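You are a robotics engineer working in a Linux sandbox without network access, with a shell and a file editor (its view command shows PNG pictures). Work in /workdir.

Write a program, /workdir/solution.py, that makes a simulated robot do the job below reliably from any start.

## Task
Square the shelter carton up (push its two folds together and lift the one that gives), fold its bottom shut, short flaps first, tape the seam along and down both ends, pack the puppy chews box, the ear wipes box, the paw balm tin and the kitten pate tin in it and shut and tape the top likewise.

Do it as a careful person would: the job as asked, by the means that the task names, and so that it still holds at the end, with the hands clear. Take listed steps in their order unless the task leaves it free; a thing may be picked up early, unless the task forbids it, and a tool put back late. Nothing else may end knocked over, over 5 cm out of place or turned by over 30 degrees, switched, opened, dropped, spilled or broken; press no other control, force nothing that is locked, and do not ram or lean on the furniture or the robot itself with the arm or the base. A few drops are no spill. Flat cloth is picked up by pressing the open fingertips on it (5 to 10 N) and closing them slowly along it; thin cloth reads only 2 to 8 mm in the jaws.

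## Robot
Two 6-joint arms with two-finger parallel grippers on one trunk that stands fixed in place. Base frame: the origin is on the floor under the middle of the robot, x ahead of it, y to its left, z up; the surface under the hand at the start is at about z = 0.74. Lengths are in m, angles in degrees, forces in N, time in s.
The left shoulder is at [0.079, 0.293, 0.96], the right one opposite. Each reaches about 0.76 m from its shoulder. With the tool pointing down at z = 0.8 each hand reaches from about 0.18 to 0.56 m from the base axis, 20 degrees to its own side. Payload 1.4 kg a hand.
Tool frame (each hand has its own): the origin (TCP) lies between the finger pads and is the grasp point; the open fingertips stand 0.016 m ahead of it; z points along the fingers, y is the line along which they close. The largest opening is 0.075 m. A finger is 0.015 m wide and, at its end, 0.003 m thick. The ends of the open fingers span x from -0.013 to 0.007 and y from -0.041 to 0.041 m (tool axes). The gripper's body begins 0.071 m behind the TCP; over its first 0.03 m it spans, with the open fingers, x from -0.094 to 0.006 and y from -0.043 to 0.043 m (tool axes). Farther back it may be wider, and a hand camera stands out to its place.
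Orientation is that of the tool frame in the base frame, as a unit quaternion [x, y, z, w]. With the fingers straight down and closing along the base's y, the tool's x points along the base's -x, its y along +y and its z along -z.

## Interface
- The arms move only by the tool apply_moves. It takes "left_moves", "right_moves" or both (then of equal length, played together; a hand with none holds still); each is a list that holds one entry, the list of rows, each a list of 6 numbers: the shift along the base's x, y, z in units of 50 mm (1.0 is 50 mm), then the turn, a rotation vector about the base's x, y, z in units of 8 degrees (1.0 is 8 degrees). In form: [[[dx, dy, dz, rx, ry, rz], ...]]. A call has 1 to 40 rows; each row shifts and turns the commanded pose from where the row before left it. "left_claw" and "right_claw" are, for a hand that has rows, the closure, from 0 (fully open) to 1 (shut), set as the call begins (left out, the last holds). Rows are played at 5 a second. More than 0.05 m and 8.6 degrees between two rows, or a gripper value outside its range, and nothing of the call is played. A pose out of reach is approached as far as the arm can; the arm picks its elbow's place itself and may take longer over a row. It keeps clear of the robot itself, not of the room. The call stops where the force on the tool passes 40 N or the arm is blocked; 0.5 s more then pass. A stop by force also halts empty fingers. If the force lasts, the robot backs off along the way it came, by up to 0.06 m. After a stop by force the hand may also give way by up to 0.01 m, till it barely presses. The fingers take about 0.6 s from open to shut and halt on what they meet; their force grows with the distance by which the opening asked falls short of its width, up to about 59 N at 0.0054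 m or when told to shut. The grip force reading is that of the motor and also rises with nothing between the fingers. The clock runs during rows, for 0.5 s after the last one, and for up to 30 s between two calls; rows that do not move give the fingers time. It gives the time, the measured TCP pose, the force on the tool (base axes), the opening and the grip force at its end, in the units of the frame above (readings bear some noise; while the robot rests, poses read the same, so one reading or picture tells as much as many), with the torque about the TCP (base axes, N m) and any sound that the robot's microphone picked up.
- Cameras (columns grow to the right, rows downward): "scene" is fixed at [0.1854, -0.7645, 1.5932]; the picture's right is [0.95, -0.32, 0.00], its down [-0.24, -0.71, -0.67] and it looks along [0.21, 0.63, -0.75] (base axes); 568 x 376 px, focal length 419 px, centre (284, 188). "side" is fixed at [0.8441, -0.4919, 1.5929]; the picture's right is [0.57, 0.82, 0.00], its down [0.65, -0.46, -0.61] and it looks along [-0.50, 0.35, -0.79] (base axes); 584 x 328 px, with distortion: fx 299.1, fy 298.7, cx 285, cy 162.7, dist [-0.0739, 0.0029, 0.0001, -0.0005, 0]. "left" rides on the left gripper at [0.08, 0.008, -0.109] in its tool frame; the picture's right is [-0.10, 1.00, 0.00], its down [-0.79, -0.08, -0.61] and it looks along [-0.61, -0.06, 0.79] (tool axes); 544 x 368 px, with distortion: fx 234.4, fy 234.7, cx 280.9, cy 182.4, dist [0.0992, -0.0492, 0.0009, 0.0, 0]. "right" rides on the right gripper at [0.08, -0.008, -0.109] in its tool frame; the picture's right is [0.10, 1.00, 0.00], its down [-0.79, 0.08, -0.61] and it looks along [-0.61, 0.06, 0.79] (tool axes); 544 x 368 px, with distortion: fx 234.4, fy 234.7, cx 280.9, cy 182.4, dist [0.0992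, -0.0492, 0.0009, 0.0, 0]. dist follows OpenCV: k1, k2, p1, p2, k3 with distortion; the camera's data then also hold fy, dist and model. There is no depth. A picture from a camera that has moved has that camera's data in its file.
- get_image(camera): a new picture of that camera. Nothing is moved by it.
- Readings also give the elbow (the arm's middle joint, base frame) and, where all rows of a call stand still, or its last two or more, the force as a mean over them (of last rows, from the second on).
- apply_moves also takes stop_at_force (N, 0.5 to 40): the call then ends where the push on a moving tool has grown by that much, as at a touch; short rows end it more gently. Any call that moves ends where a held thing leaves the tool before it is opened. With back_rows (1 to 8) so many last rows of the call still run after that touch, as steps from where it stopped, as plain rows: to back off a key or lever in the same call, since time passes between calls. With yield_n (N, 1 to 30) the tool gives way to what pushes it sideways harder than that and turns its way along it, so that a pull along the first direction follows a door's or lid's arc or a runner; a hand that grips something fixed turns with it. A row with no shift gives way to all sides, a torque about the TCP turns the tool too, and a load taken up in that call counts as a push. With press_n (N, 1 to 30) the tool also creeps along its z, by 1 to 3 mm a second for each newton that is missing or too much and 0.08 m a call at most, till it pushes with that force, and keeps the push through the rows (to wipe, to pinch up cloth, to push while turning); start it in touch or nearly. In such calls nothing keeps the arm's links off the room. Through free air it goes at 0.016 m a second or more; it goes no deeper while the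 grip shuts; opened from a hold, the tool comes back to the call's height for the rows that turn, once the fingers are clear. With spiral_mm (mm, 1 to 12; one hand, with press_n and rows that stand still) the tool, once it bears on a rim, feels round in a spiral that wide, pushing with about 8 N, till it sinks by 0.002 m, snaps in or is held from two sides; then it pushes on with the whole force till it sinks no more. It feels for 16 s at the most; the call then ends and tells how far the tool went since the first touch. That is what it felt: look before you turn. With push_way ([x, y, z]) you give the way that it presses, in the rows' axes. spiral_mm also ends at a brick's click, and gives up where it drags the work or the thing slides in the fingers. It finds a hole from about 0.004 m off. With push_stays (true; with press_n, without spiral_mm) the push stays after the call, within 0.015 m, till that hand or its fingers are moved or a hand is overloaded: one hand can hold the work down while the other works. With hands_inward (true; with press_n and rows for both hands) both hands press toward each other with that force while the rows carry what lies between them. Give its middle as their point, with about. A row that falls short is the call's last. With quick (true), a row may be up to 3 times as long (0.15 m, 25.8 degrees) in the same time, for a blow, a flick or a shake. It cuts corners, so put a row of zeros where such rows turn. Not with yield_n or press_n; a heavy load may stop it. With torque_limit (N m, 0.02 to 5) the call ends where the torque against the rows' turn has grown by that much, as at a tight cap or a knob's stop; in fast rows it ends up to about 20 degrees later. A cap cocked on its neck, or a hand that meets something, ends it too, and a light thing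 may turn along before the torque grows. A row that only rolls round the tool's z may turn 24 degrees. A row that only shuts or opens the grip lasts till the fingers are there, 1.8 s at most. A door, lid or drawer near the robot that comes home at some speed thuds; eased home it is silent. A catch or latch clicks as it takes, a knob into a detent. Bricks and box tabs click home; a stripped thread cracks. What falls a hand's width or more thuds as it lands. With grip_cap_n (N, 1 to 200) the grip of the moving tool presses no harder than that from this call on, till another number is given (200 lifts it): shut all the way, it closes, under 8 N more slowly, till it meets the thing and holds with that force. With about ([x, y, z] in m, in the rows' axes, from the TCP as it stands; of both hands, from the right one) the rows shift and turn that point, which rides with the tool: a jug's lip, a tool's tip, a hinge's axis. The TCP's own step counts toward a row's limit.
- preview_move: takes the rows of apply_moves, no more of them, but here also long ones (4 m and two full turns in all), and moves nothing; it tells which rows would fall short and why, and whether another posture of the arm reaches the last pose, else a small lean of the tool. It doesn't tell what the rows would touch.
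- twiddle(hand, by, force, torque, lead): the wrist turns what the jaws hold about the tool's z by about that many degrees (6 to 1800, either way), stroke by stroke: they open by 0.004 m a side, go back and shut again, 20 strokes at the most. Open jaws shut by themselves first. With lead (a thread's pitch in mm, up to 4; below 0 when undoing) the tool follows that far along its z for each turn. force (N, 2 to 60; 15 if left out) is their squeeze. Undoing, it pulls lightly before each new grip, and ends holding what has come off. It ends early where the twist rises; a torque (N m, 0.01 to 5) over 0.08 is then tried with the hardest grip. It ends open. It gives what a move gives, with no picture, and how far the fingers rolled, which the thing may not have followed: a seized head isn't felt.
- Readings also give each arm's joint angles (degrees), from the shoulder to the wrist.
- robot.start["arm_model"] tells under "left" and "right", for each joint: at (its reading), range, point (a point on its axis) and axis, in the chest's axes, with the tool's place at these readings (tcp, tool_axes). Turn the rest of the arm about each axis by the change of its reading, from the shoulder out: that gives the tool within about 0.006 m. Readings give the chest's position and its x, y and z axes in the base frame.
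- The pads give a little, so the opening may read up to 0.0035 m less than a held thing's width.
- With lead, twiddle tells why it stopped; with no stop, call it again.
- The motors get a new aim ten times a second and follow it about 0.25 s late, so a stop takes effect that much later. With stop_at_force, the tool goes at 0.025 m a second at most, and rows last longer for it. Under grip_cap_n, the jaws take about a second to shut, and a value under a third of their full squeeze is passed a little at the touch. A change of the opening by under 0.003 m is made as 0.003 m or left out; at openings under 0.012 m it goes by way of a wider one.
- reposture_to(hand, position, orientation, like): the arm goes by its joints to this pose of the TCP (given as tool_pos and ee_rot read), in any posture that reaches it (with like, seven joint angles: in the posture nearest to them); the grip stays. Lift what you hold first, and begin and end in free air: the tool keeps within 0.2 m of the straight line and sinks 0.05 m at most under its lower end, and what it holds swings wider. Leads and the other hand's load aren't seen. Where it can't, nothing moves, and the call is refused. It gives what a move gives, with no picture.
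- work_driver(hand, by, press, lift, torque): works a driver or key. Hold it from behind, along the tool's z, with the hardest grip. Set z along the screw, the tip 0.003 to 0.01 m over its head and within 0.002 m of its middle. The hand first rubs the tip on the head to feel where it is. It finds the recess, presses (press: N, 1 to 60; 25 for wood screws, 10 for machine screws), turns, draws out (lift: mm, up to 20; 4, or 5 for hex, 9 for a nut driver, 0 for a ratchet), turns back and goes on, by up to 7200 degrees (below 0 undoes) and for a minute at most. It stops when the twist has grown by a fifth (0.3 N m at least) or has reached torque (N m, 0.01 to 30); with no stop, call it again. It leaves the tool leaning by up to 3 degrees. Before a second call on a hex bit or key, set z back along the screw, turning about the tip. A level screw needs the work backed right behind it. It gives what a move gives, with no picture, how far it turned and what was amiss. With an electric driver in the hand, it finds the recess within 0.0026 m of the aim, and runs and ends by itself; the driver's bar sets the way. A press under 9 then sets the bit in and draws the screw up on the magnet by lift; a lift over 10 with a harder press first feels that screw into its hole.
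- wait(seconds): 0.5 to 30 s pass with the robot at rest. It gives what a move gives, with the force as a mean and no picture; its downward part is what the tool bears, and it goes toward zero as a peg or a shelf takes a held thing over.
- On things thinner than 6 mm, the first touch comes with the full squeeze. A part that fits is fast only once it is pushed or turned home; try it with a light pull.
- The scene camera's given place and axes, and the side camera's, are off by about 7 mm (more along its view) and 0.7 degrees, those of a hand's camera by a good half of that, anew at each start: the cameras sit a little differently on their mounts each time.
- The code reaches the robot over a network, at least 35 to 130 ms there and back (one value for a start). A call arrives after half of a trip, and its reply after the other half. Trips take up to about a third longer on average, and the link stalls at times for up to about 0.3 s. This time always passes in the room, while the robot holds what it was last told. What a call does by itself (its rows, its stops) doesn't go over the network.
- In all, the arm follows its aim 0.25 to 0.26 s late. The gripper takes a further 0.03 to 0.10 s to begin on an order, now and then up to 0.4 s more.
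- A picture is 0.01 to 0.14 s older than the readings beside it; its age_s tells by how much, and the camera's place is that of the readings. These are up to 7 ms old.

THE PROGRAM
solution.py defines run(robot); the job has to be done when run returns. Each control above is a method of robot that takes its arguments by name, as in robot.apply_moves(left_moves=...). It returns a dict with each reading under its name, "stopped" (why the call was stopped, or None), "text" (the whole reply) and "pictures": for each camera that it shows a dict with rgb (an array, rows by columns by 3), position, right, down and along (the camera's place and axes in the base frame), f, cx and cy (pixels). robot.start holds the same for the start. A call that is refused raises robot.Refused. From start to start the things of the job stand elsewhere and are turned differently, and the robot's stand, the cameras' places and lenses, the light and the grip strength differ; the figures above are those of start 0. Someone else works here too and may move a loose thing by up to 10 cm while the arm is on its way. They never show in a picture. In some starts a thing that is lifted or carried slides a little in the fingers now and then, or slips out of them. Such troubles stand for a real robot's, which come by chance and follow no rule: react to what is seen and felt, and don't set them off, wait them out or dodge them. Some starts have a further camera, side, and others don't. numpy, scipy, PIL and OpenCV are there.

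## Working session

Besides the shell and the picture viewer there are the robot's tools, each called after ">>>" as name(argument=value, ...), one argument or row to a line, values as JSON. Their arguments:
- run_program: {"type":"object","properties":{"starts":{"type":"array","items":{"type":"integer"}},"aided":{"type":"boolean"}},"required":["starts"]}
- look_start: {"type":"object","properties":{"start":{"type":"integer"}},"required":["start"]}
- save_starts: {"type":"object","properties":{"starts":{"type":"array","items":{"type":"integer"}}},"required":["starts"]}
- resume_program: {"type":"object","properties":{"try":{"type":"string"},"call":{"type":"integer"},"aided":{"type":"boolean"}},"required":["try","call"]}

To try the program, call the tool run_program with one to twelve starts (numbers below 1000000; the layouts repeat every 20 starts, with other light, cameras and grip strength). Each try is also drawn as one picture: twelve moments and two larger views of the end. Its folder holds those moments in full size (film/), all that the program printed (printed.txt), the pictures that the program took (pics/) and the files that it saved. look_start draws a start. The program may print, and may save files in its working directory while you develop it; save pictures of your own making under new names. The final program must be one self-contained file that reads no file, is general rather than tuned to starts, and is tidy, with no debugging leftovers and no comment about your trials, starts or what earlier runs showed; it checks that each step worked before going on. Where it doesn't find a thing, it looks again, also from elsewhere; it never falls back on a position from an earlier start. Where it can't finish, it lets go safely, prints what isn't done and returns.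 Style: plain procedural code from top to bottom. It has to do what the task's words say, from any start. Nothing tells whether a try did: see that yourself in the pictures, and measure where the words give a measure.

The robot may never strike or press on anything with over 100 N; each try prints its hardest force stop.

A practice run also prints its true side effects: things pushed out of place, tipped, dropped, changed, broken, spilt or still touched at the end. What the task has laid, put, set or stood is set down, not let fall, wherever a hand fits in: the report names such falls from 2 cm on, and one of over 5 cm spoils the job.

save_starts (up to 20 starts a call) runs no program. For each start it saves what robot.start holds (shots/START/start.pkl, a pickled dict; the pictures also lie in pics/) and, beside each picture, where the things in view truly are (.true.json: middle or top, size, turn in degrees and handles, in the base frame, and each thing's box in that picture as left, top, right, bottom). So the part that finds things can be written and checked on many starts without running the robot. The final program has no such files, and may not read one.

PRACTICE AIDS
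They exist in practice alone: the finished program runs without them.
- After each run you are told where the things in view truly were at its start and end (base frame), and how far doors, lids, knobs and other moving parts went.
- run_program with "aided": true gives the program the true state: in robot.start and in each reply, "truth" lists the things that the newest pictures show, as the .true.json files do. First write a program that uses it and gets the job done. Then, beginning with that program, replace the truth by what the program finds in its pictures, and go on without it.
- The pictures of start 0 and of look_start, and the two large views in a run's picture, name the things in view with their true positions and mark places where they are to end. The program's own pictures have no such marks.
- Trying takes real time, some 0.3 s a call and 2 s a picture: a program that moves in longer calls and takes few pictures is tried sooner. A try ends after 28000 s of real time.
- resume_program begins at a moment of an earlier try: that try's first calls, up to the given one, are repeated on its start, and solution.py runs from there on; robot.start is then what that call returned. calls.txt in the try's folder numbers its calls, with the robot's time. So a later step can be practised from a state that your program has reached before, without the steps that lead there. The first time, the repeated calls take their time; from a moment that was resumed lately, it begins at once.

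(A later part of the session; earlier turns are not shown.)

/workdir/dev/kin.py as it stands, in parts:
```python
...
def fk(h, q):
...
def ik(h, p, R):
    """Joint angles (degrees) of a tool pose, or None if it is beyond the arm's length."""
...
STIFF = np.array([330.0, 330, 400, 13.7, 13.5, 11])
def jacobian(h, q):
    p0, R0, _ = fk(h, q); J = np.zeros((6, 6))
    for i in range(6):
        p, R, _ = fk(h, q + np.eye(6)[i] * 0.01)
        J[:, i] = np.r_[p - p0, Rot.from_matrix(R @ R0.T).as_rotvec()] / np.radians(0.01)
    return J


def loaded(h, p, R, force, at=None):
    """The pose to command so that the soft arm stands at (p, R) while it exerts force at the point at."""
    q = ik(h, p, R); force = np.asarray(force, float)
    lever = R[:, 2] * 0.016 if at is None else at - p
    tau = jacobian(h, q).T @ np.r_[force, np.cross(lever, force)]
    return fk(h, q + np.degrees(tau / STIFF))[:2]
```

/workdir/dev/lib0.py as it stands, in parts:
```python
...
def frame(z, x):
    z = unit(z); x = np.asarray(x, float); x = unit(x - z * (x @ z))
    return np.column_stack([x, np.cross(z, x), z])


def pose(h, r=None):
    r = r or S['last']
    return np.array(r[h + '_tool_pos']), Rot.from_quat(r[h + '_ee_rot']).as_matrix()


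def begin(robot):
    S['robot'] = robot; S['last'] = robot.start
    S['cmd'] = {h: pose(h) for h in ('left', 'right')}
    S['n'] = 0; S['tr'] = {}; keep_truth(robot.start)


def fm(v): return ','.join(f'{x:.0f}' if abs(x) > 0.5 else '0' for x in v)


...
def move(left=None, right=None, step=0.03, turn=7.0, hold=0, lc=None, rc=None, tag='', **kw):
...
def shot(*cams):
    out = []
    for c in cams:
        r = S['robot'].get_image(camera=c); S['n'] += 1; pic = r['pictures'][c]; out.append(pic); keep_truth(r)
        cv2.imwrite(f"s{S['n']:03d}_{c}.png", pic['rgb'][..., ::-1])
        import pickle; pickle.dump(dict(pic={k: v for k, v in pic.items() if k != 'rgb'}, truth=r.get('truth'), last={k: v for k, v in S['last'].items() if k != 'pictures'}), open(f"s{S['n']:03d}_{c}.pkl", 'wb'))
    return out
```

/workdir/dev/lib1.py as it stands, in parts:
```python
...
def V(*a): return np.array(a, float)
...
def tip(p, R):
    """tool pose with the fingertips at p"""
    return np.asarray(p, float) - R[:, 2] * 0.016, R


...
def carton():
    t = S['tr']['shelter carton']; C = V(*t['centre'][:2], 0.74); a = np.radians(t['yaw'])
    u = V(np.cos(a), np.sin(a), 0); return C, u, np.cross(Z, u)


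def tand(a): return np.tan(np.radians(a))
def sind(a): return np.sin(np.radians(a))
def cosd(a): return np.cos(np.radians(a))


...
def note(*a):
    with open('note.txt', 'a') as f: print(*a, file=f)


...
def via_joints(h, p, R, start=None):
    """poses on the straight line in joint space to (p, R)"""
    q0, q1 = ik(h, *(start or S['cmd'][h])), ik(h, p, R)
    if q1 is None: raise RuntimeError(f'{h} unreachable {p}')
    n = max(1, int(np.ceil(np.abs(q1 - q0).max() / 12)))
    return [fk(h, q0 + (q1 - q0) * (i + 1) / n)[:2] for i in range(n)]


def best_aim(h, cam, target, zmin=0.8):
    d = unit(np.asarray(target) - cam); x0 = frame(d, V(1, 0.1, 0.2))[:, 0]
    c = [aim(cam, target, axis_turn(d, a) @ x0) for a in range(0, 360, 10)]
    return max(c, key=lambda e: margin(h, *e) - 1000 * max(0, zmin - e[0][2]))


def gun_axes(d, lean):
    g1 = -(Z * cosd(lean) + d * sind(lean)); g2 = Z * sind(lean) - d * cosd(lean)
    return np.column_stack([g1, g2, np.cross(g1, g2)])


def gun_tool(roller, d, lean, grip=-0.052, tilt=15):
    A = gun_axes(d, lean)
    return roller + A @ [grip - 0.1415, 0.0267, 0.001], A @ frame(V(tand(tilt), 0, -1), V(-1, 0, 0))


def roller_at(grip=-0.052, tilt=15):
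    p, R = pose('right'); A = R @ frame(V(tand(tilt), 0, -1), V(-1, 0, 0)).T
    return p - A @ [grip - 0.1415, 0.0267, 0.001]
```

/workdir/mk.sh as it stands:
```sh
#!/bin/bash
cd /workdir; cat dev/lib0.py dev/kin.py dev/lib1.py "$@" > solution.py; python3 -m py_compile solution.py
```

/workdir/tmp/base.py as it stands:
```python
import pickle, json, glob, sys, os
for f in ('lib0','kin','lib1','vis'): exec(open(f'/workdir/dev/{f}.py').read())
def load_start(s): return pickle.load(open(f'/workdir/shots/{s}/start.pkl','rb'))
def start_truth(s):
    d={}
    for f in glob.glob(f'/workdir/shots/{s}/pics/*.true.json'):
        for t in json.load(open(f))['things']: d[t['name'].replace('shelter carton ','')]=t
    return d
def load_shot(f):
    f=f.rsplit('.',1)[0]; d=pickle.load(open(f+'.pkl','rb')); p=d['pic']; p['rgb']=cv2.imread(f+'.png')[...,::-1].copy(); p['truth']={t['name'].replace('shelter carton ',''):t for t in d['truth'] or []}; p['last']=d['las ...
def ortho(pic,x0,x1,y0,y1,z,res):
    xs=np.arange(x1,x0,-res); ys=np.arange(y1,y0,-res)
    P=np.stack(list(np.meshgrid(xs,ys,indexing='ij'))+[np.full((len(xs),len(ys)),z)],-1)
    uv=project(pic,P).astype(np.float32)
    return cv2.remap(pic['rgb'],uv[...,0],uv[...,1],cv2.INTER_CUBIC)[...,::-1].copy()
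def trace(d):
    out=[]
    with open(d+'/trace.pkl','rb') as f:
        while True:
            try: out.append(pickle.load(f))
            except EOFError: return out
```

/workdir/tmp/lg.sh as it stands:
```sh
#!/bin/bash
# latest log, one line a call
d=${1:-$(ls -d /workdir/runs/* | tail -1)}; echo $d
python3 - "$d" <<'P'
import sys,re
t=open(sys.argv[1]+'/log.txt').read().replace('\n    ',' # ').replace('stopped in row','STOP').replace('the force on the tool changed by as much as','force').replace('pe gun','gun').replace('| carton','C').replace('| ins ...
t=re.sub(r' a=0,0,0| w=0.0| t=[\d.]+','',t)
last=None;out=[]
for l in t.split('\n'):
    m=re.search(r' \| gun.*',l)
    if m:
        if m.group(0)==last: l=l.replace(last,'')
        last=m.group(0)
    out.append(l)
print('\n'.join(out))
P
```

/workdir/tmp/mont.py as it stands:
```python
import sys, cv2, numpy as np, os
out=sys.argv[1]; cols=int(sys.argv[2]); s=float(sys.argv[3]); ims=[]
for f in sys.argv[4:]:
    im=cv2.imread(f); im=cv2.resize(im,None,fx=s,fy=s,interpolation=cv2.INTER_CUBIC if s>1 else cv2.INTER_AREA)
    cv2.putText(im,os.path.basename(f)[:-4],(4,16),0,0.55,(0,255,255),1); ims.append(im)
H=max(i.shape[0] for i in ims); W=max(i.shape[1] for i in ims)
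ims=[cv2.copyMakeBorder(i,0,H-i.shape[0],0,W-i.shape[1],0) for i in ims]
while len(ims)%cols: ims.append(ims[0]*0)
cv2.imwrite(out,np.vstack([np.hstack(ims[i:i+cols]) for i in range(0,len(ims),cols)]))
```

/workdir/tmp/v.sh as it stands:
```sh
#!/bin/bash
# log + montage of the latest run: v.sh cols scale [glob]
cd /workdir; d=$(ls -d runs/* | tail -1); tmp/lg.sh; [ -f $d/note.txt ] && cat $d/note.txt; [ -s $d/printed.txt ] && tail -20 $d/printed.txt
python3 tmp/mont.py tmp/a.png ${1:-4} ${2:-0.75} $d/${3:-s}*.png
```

View /workdir/tmp/a.png

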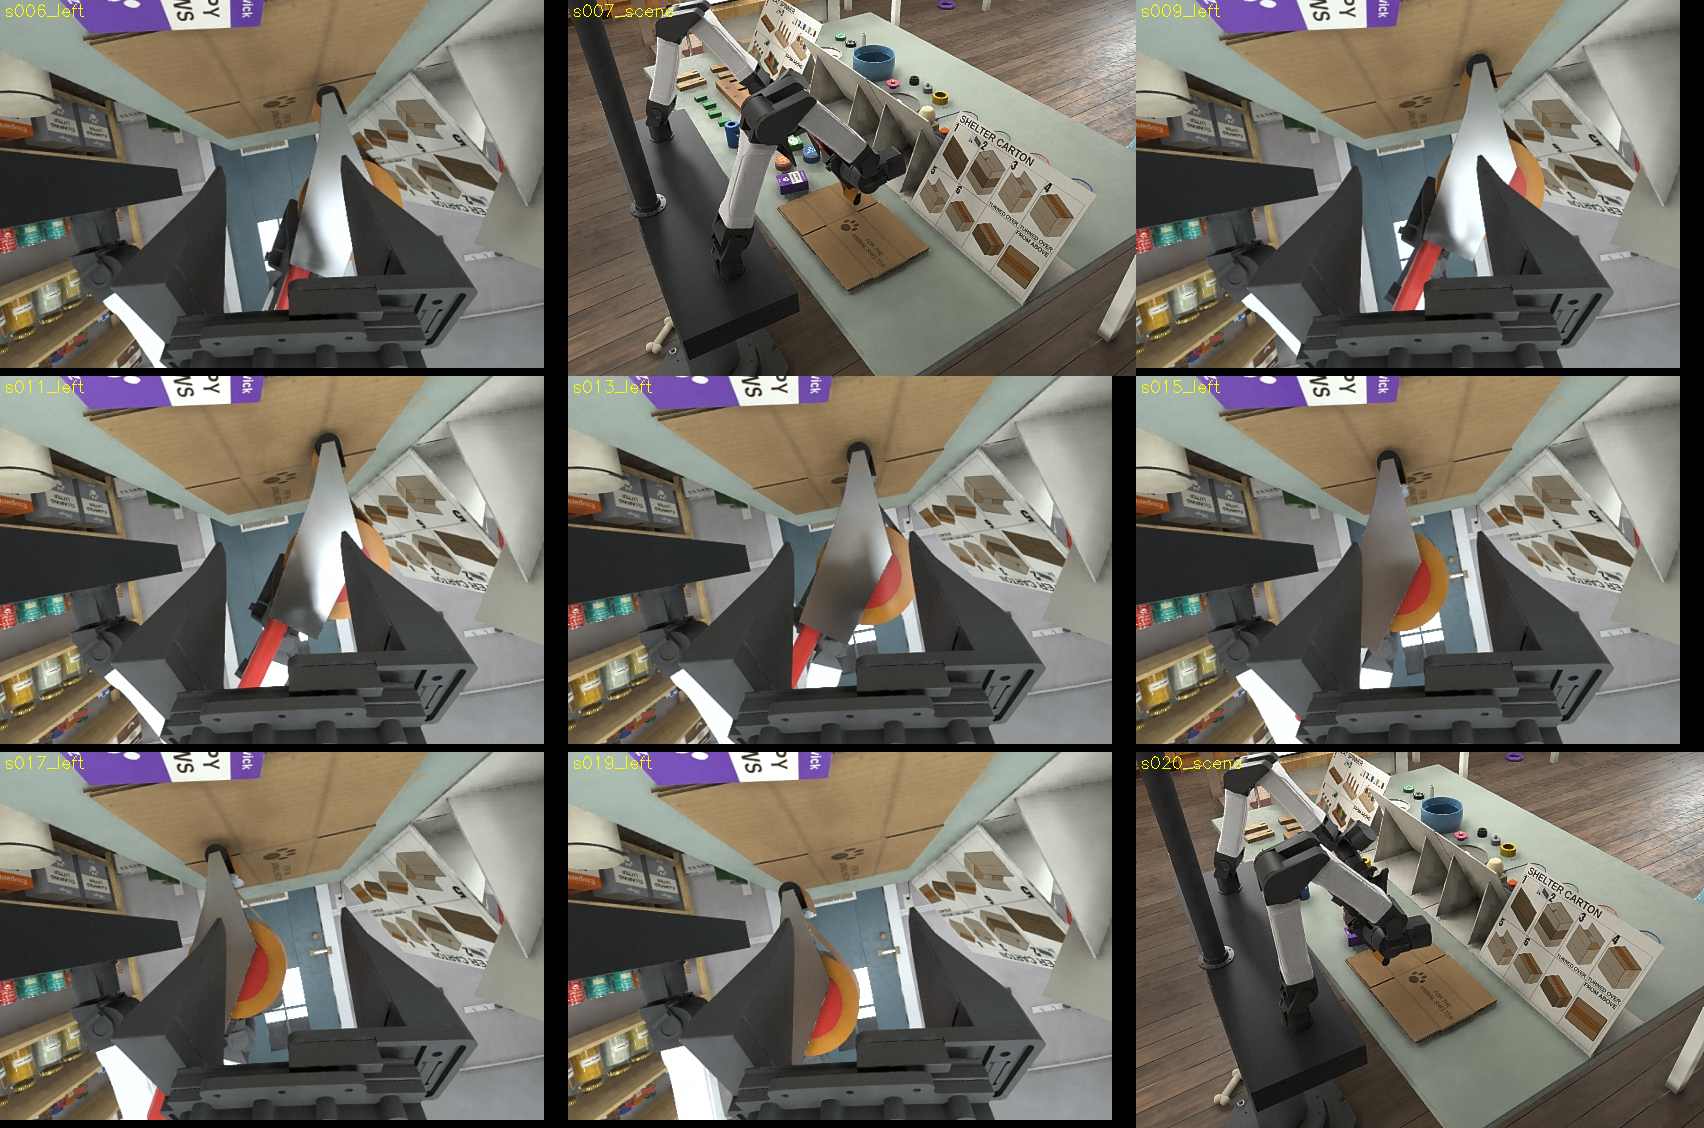

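```bash
cd /workdir && python3 - <<'P'
s=open('dev/kin.py').read()
a=s.index('def loaded')
s=s[:a]+'''def loaded(h, p, R, force, at=None, more=()):
    """The pose to command so that the soft arm stands at (p, R) while it exerts force at the point at."""
    q = ik(h, p, R); wrench = np.zeros(6)
    if q is None: raise RuntimeError(f'{h} unreachable {p}')
    for f, a in [(force, at), *more]:
        wrench += np.r_[f, np.cross(R[:, 2] * 0.016 if a is None else a - p, f)]
    return fk(h, q + np.degrees(jacobian(h, q).T @ wrench / STIFF))[:2]
'''
open('dev/kin.py','w').write(s)
P
cat >> dev/lib1.py <<'P'


def gun_cmd(roller, d, lean, force=(0, 0, 0), **kw):
    p, R = gun_tool(roller, d, lean, **kw); A = gun_axes(d, lean)
    return loaded('right', p, R, np.asarray(force, float), roller, [(3.6 * Z, roller + A @ [-0.125, 0.04, 0])])
P
cat > dev/e9.py <<'P'

def run(robot):
    begin(robot)
    C, u, v = V(0.405, -0.136, 0.74), V(cosd(86), -sind(86), 0), V(sind(86), cosd(86), 0); P = lambda a, b, c: C + a * u + b * v + c * Z
    d = -v; top = 0.0096 + 0.012
    gp = lambda b, c, lean, f=0: gun_cmd(P(-0.035, b, c), d, lean, -f * Z)
    move(left=via_joints('left', *best_aim('left', P(-0.30, 0.03, 0.14), P(-0.035, 0.0, 0.0))), tag='back')
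    for lean, f in [(30, 14), (0, 8), (60, 8)]:
        move(right=via_joints('right', *gp(0.04, top + 0.03, lean)), tag='over')
        note(fm(1000 * (roller_at() - P(-0.035, 0.04, top + 0.03))))
        for b, c, ff, hold in [(0.04, 0, f, 8), (-0.02, 0, f, 0), (-0.03, 0.03, 0, 0)]:
            move(right=[gp(b, top + c, lean, ff)], step=0.008, hold=hold, tag=f'{b} {c} {lean}')
            note(fm(1000 * (roller_at() - P(-0.035, b, top + c))))
            if hold == 0: shot('left')
P
./mk.sh dev/e9.py; python3 tmp/dry.py runs/018_start13 18 -v; tail -5 runs/018_start13/calls.txt
```

```text
dry ok; min margin 1.0
[1] t=35.1 back  | l 396,33,856 e=0,0,0 a=0,0,0 F=0,0,0 w=74.9 m=51
[2] t=36.4 over  | r 367,-105,981 e=0,0,0 a=0,0,0 F=0,0,-5 w=21.8 m=11
[3] t=40.1 0.04 0 30  | r 371,-106,917 e=0,0,0 a=0,0,0 F=0,0,-5 w=21.8 m=20
[4] t=42.2 -0.02 0 30  | r 312,-110,919 e=0,0,0 a=0,0,0 F=0,0,-5 w=21.8 m=20
[6] t=44.3 -0.03 0.03 30  | r 297,-110,980 e=0,0,0 a=0,0,0 F=0,0,-5 w=21.8 m=11
[8] t=46.6 over  | r 469,-98,995 e=0,0,0 a=0,0,0 F=0,0,-5 w=21.8 m=10
[9] t=50.1 0.04 0 0  | r 469,-98,943 e=0,0,0 a=0,0,0 F=0,0,-5 w=21.8 m=16
[10] t=52.2 -0.02 0 0  | r 410,-102,944 e=0,0,0 a=0,0,0 F=0,0,-5 w=21.8 m=16
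[12] t=54.1 -0.03 0.03 0  | r 400,-102,995 e=0,0,0 a=0,0,0 F=0,0,-5 w=21.8 m=10
[14] t=56.6 over  | r 287,-110,916 e=0,0,0 a=0,0,0 F=0,0,-5 w=21.8 m=12
[15] t=59.9 0.04 0 60  | r 289,-110,874 e=0,0,0 a=0,0,0 F=0,0,-5 w=21.8 m=15
[16] t=62.0 -0.02 0 60  | r 230,-114,874 e=0,0,0 a=0,0,0 F=0,0,-5 w=21.8 m=1
[18] t=63.7 -0.03 0.03 60  | r 217,-115,916 e=0,0,0 a=0,0,0 F=0,0,-5 w=21.8 m=1

16 31.2 s apply_moves
17 31.3 s get_image
18 33.4 s apply_moves
19 33.5 s get_image
20 33.7 s get_image
```

```bash
cd /workdir && sed -i 's/gp = lambda b, c, lean, f=0: gun_cmd(P(-0.035, b, c), d, lean, -f \* Z)/gp = lambda b, c, lean, f=0: gun_cmd(P(-0.035, b + (0.05 if lean > 40 else 0), c), d, lean, -f * Z)/' dev/e9.py && ./mk.sh dev/e9.py; python3 tmp/dry.py runs/018_start13 18
```

```text
dry ok; min margin 10.0
```

>>> resume_program(
  try="018_start13",
  call=18,
  aided=true,
)

```text
start 13: the program ran to its end; ended at 67 s after 19 calls; force stops 0; side effects: shelter gun is still touched; picture: runs/019_start13/film.png
truly, at the start (base frame, m): shelter carton middle [0.405, -0.136, 0.742], turned -86.0 degrees; puppy chews box middle [0.353, 0.031, 0.757], turned -100.0 degrees; shelter carton inside top [0.361, -0.139, 0.818], turned -86.0 degrees; ear wipes box middle [0.434, 0.219, 0.753], turned -98.0 degrees; paw balm tin middle [0.369, 0.136, 0.755], turned 14.0 degrees; kitten pate tin middle [0.464, 0.13, 0.757], turned -68.0 degrees; shelter carton left bottom flap middle [0.318, -0.107, 0.748], turned to 0.0 degrees (shut 90.0, open 0.0); shelter carton front bottom flap middle [0.317, -0.142, 0.742], turned to 0.0 degrees (shut 90.0, open 0.0); shelter carton left wall middle [0.403, -0.101, 0.748], turned to 2.0 degrees (shut 90.0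, open 0.0); keeper cap middle [0.291, 0.468, 0.749], turned -93.0 degrees; treat tube middle [0.278, 0.326, 0.781], turned -83.0 degrees; shelter carton back bottom flap middle [0.327, -0.292, 0.751], turned to 0.0 degrees (shut 90.0, open 0.0); shelter carton left top flap middle [0.487, -0.095, 0.748], turned to 0.0 degrees (shut 90.0, open 0.0); shelter carton front top flap middle [0.494, -0.13, 0.742], turned to 0.0 degrees (shut 90.0, open 0.0); treat tube middle [0.388, 0.329, 0.781], turned -80.0 degrees; shelter carton back wall middle [0.415, -0.286, 0.751], turned to 178.0 degrees (shut 90.0, open 0.0)
truly, at the end (base frame, m): shelter carton middle [0.405, -0.136, 0.742], turned -86.0 degrees; puppy chews box middle [0.353, 0.031, 0.757], turned -100.0 degrees; shelter carton inside top [0.361, -0.139, 0.818], turned -86.0 degrees; ear wipes box middle [0.434, 0.219, 0.753], turned -98.0 degrees; paw balm tin middle [0.369, 0.136, 0.755], turned 14.0 degrees; kitten pate tin middle [0.464, 0.13, 0.757], turned -68.0 degrees; red tape gun middle [0.324, -0.105, 0.91], turned 7.0 degrees; shelter carton left wall middle [0.403, -0.101, 0.748], turned to 2.0 degrees (shut 90.0, open 0.0); shelter carton left bottom flap middle [0.318, -0.107, 0.748], turned to 0.0 degrees (shut 90.0, open 0.0); shelter carton front bottom flap middle [0.317, -0.142, 0.742], turned to 0.0 degrees (shut 90.0, open 0.0); shelter carton left top flap middle [0.487, -0.095, 0.748], turned to 0.3 degrees (shut 90.0, open 0.0); shelter carton front top flap middle [0.494, -0.13, 0.742], turned to 0.0 degrees (shut 90.0, open 0.0); shelter carton back bottom flap middle [0.327, -0.292, 0.751], turned to 0.0 degrees (shut 90.0, open 0.0); shelter carton back wall middle [0.415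, -0.286, 0.751], turned to 178.0 degrees (shut 90.0, open 0.0); shelter carton right wall middle [0.418, -0.321, 0.744], turned to 2.0 degrees (shut 90.0, open 0.0); treat tube middle [0.388, 0.329, 0.781], turned -80.0 degrees
truly, parts that move: shelter carton left bottom flap turns from 90 (shut) to 0 (open) degrees: 0 at the start, 0 to 0 on the way, 0 at the end; shelter carton front bottom flap turns from 90 (shut) to 0 (open) degrees: 0 at the start, 0 to 0 on the way, 0 at the end; shelter carton left wall turns from 90 (shut) to 0 (open) degrees: 2 at the start, 2 to 2 on the way, 2 at the end; shelter carton back bottom flap turns from 90 (shut) to 0 (open) degrees: 0 at the start, 0 to 0 on the way, 0 at the end; shelter carton left top flap turns from 90 (shut) to 0 (open) degrees: 0 at the start, 0 to 0.4 on the way, 0.3 at the end; shelter carton front top flap turns from 90 (shut) to 0 (open) degrees: 0 at the start, 0 to 0 on the way, 0 at the end; shelter carton back wall turns from 90 (shut) to 0 (open) degrees: 178 at the start, 178 to 178 on the way, 178 at the end; shelter carton right wall turns from 90 (shut) to 0 (open) degrees: 2 at the start, 2 to 2 on the way, 2 at the end
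```

```bash
cd /workdir && tmp/v.sh 3 1 | cut -c1-260
```

```text
/workdir/runs/019_start13
[1] back  | l 397,31,856 e=0,-2,0 F=-1,1,0 w=74.9 m=52 # bw=178.0 lw=2.0 C 405,-136,742 y-86 0 | gun 307,-144,957 y2 88
[2] over  | r 373,-104,977 e=6,0,-3 a=0,1,-2 F=-2,0,-4 w=21.8 m=12 # bw=178.0 lw=2.0 C 405,-136,742 y-86 0 | gun 413,-100,942 y7 92
[3] 0.04 0 30  | r 371,-104,942 e=-1,1,24 a=6,-9,3 F=-1,0,9 w=21.8 m=14 # bw=178.0 lw=2.0 rw=2.0 C 405,-136,742 y-86 0 | gun 411,-101,909 y5 91
[4] -0.02 0 30  | r 313,-109,940 e=1,1,21 a=5,-10,3 F=1,1,7 w=21.8 m=15 # bw=178.0 lw=2.0 rw=2.0 C 405,-136,742 y-86 0 | gun 354,-105,907 y4 90
[6] -0.03 0.03 30  | r 301,-109,978 e=4,1,-2 a=0,1,-2 F=0,0,-6 w=21.8 m=12 # bw=178.0 lw=2.0 C 405,-136,742 y-86 0 | gun 342,-104,942 y8 92
[8] over  | r 471,-96,990 e=1,2,-6 a=-1,-1,-2 F=1,-1,-5 w=21.8 m=12 # bw=178.0 lw=2.0 C 405,-136,742 y-86 0 | gun 488,-93,936 y31 92
[9] 0.04 0 0  | r 470,-97,959 e=0,1,16 a=4,0,-1 F=0,1,4 w=21.8 m=12 # bw=178.0 lw=2.0 C 405,-136,742 y-86 0 | gun 487,-93,908 y19 91
[10] -0.02 0 0  | r 411,-102,960 e=2,0,16 a=5,-1,-1 F=2,0,2 w=21.8 m=12 # bw=178.0 lw=2.0 rw=2.0 C 405,-136,742 y-86 0 | gun 430,-97,909 y24 92
[12] -0.03 0.03 0  | r 402,-102,990 e=2,1,-5 a=-2,-1,-2 F=2,-1,-4 w=21.8 m=12 # bw=178.0 lw=2.0 C 405,-136,742 y-86 0 | gun 419,-99,936 y23 91
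[14] over  | r 341,-106,920 e=4,1,3 a=2,2,0 F=0,0,-3 w=21.8 m=12 # bw=178.0 lw=2.0 rw=2.0 C 405,-136,742 y-86 0 | gun 394,-100,911 y7 92
[15] 0.04 0 60  | r 341,-107,884 e=2,0,11 a=2,-8,1 F=-1,0,2 w=21.8 m=13 # bw=178.0 lw=2.0 rw=2.0 C 405,-136,742 y-86 0 | gun 394,-101,874 y5 92
[16] -0.02 0 60  | r 281,-110,884 e=1,0,11 a=2,-8,1 F=0,0,3 w=21.8 m=4 # bw=178.0 lw=2.0 rw=2.0 C 405,-136,742 y-86 0 | gun 334,-106,874 y5 91
[18] -0.03 0.03 60  | r 271,-111,919 e=4,1,3 a=1,2,0 F=0,0,-4 w=21.8 m=10 # bw=178.0 lw=2.0 rw=2.0 C 405,-136,742 y-86 0 | gun 324,-105,910 y7 92

7,5,6
0,-1,-2
7,-5,-2
5,7,7
6,8,4
8,4,3
14,6,3
7,5,4
54,11,12
49,5,-1
48,6,-1
54,11,11
```

View /workdir/tmp/a.png

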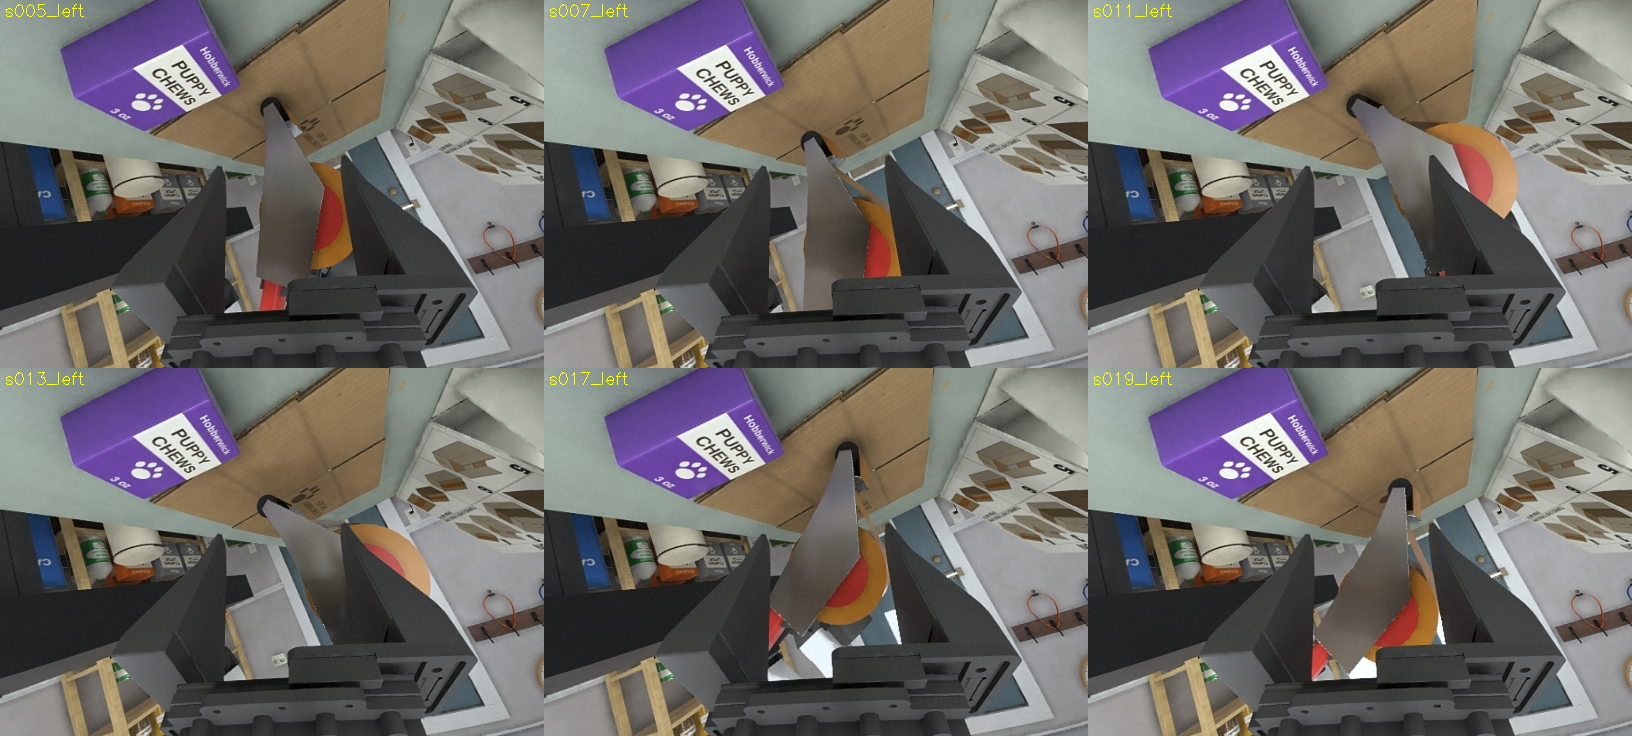

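```bash
cd /workdir
cat > dev/e10.py <<'P'

def run(robot):
    begin(robot)
    T = lambda side, fwd, x: frame(-Z + u * tand(side) + v * tand(fwd), x)
    shot('scene')
    C, u, v = carton()
    L = C - 0.11 * u; H = C + 0.11 * u
    pr, Rr = pose('right'); pl, Rl = pose('left')
    move(right=[loaded('right', pr, Rr, -4 * Z - 1 * u)], left=[(pl, Rl)], tag='hold')
    Rt = T(20, 10, -v)
    top = lambda th: L + 0.06 * u + 0.15 * (cosd(th) * u + sind(th) * Z) + 0.0075 * Z
    move(left=[(pl - 0.01 * u + 0.05 * Z, Rl), (pl - 0.01 * u + 0.18 * Z, Rt), tip(top(90) + 0.025 * Z, Rt)], tag='up')
    move(left=[tip(top(90), Rt), loaded('left', *tip(top(90), Rt), -6 * Z)], step=0.01, tag='press')
    move(right=[(pr + 0.03 * u + 0.03 * Z, Rr), (pr + 0.12 * u + 0.03 * Z, Rr)], tag='off')
    for th in (100, 110, 120, 128, 110, 90):
        move(left=[loaded('left', *tip(top(th), Rt), -5 * Z - (1 if th > 90 else 0) * u)], step=0.008, tag=f'to {th}')
        if th == 128: shot('scene')
    move(left=[tip(top(90), Rt), tip(top(90) + 0.03 * Z, Rt)], step=0.01, hold=3, tag='free')
    shot('scene', 'left', 'right')
P
./mk.sh dev/e10.py; python3 tmp/dry.py runs/015_start13 19
```

```text
dry ok; min margin 7.0
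```

>>> resume_program(
  try="015_start13",
  call=19,
  aided=true,
)

```text
start 13: the program ran to its end; ended at 44 s after 16 calls; force stops 0; side effects: none; picture: runs/020_start13/film.png
truly, at the start (base frame, m): shelter carton middle [0.405, -0.136, 0.742], turned -86.0 degrees; puppy chews box middle [0.353, 0.031, 0.757], turned -100.0 degrees; shelter carton inside top [0.361, -0.139, 0.818], turned -86.0 degrees; ear wipes box middle [0.434, 0.219, 0.753], turned -98.0 degrees; paw balm tin middle [0.369, 0.136, 0.755], turned 14.0 degrees; kitten pate tin middle [0.464, 0.13, 0.757], turned -68.0 degrees; shelter carton left bottom flap middle [0.318, -0.107, 0.748], turned to 0.0 degrees (shut 90.0, open 0.0); shelter carton front bottom flap middle [0.317, -0.142, 0.742], turned to 0.0 degrees (shut 90.0, open 0.0); shelter carton left wall middle [0.403, -0.101, 0.748], turned to 2.0 degrees (shut 90.0, open 0.0); keeper cap middle [0.291, 0.468, 0.749], turned -93.0 degrees; treat tube middle [0.278, 0.326, 0.781], turned -83.0 degrees; shelter carton back bottom flap middle [0.327, -0.292, 0.751], turned to 0.0 degrees (shut 90.0, open 0.0); shelter carton left top flap middle [0.487, -0.095, 0.748], turned to 0.0 degrees (shut 90.0, open 0.0); shelter carton front top flap middle [0.494, -0.13, 0.742], turned to 0.0 degrees (shut 90.0, open 0.0); treat tube middle [0.388, 0.329, 0.781], turned -80.0 degrees; shelter carton back wall middle [0.415, -0.286, 0.751], turned to 178.0 degrees (shut 90.0, open 0.0)
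truly, at the end (base frame, m): shelter carton middle [0.404, -0.18, 0.842], turned -87.0 degrees; puppy chews box middle [0.353, 0.031, 0.757], turned -100.0 degrees; shelter carton inside top [0.364, -0.251, 0.875], turned -87.0 degrees; ear wipes box middle [0.434, 0.219, 0.753], turned -98.0 degrees; paw balm tin middle [0.369, 0.136, 0.755], turned 14.0 degrees; kitten pate tin middle [0.464, 0.13, 0.757], turned -68.0 degrees; shelter carton back wall middle [0.413, -0.333, 0.844], turned to 115.8 degrees (shut 90.0, open 0.0); shelter carton left wall middle [0.406, -0.209, 0.944], turned to 64.2 degrees (shut 90.0, open 0.0); shelter carton back top flap middle [0.502, -0.328, 0.844], turned to -0.1 degrees (shut 90.0, open 0.0); shelter carton left top flap middle [0.491, -0.204, 0.943], turned to 1.4 degrees (shut 90.0, open 0.0); shelter carton back bottom flap middle [0.324, -0.338, 0.844], turned to 0.0 degrees (shut 90.0, open 0.0); shelter carton left bottom flap middle [0.321, -0.213, 0.944], turned to 0.0 degrees (shut 90.0, open 0.0); shelter carton front top flap middle [0.493, -0.175, 0.842], turned to 0.0 degrees (shut 90.0, open 0.0); shelter carton front bottom flap middle [0.316, -0.185, 0.842], turned to 0.1 degrees (shut 90.0, open 0.0); shelter carton right wall middle [0.411, -0.304, 0.742], turned to 64.2 degrees (shut 90.0, open 0.0); shelter carton right top flap middle [0.496, -0.299, 0.742], turned to 0.0 degrees (shut 90.0, open 0.0)
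truly, parts that move: shelter carton left bottom flap turns from 90 (shut) to 0 (open) degrees: 0 at the start, 0 to 0 on the way, 0 at the end; shelter carton front bottom flap turns from 90 (shut) to 0 (open) degrees: 0 at the start, 0 to 0.1 on the way, 0.1 at the end; shelter carton left wall turns from 90 (shut) to 0 (open) degrees: 2 at the start, 2 to 135 on the way, 64.2 at the end; shelter carton back bottom flap turns from 90 (shut) to 0 (open) degrees: 0 at the start, 0 to 0 on the way, 0 at the end; shelter carton left top flap turns from 90 (shut) to 0 (open) degrees: 0 at the start, 0 to 2.7 on the way, 1.4 at the end; shelter carton front top flap turns from 90 (shut) to 0 (open) degrees: 0 at the start, 0 to 0 on the way, 0 at the end; shelter carton back wall turns from 90 (shut) to 0 (open) degrees: 178 at the start, 45 to 178 on the way, 115.8 at the end; shelter carton right wall turns from 90 (shut) to 0 (open) degrees: 2 at the start, 2 to 135 on the way, 64.2 at the end
```

```bash
cd /workdir && tmp/v.sh 3 0.8 | cut -c1-260
```

```text
/workdir/runs/020_start13
[2] hold  | l 417,-14,754 e=0,0,0 F=0,4,1 m=58 | r 430,-248,908 e=0,3,3 F=-2,0,3 m=30 # bw=87.6 lw=92.4 rw=92.4 C 406,-135,744 y-87 1
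[3] up  | l 398,-80,938 e=-2,0,1 a=0,0,-1 F=-2,2,-1 m=30 # bw=45.0 lw=135.0 rw=135.0 C 397,-155,833 y-77 55
[4] press  | l 403,-76,910 e=5,-4,6 a=-2,-1,0 F=2,4,2 m=35 # bw=46.3 ltf=2.7 lw=133.7 rw=133.7 C 406,-156,826 y-86 50
[5] off  | r 434,-366,940 e=-2,2,1 F=-2,0,0 m=7 # bw=115.8 ltf=1.4 lw=64.2 rw=64.2 C 404,-180,842 y-87 64
[6] to 100  | l 396,-50,905 e=0,-6,3 a=-2,0,0 F=2,-1,-1 m=38 # bw=115.8 ltf=1.4 lw=64.2 rw=64.2 C 404,-180,842 y-87 64
[7] to 110  | l 394,-24,898 e=0,-5,2 a=-2,0,-1 F=1,0,1 m=42 # bw=115.8 ltf=1.4 lw=64.2 rw=64.2 C 404,-180,842 y-87 64
[8] to 120  | l 393,-1,887 e=1,-6,2 a=-2,0,-1 F=1,-2,1 m=45 # bw=115.8 ltf=1.4 lw=64.2 rw=64.2 C 404,-180,842 y-87 64
[9] to 128  | l 391,16,876 e=0,-6,2 a=-1,0,-1 F=0,-1,1 m=48 # bw=115.8 ltf=1.4 lw=64.2 rw=64.2 C 404,-180,842 y-87 64
[11] to 110  | l 395,-25,899 e=1,-6,3 a=-2,0,-1 F=-2,2,-1 m=42 # bw=115.8 ltf=1.4 lw=64.2 C 404,-180,842 y-87 64 | gun 456,-536,769 y9 0
[12] to 90  | l 399,-79,910 e=1,-6,5 a=-2,0,-1 F=2,-1,0 m=34 # bw=115.8 ltf=1.4 lw=64.2 C 404,-180,842 y-87 64
[13] free  | l 402,-85,947 e=1,-6,4 a=-1,0,-1 F=0,0,0 m=29 # bw=115.8 ltf=1.4 lw=64.2 C 404,-180,842 y-87 64
```

View /workdir/tmp/a.png

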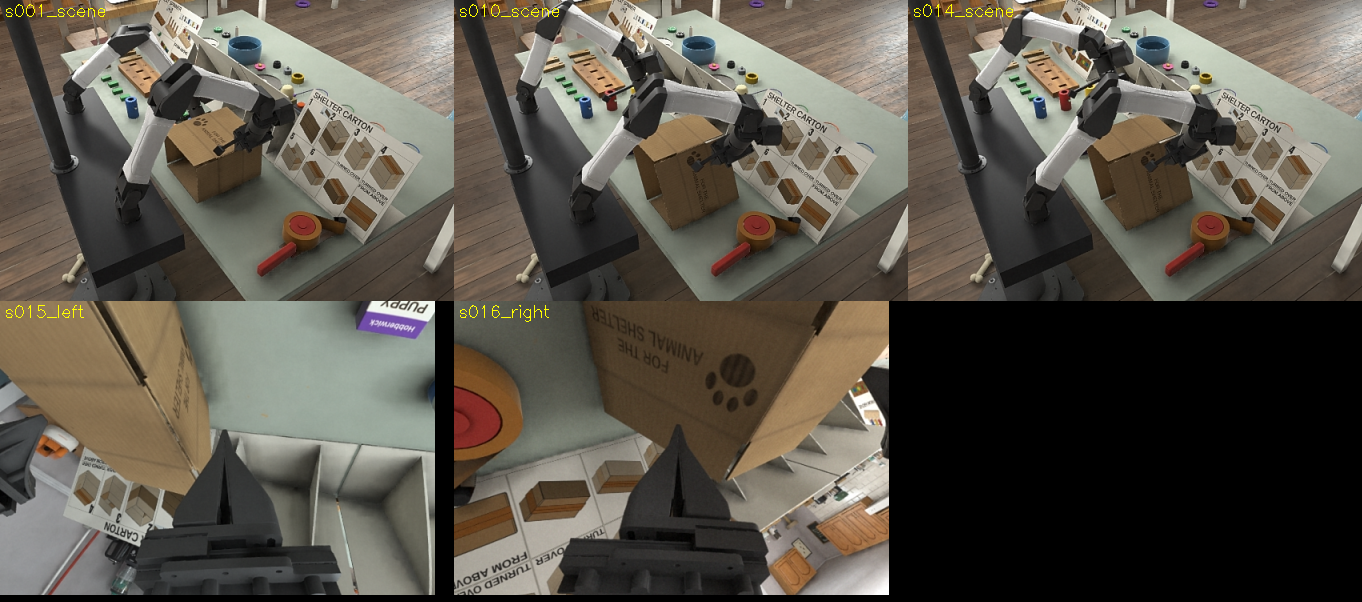

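```bash
cd /workdir && ls dev tmp runs && cat mk.sh
```

```text
dev:
e1.py
e10.py
e2.py
e3.py
e4.py
e5.py
e6.py
e7.py
e8.py
e9.py
kin.py
lib0.py
lib1.py
vis.py

runs:
002_start0
003_start0
004_start0
005_start13
006_start13
007_start13
008_start13
009_start13
010_start13
011_start13
012_start13
013_start13
014_start13
015_start13
016_start13
017_start13
018_start13
019_start13
020_start13

tmp:
a.png
b.png
base.py
c.png
dry.py
lg.sh
mont.py
scene0.png
scene1.png
side0.png
side1.png
t.py
up.py
v.sh
#!/bin/bash
cd /workdir; cat dev/lib0.py dev/kin.py dev/lib1.py "$@" > solution.py; python3 -m py_compile solution.py
```

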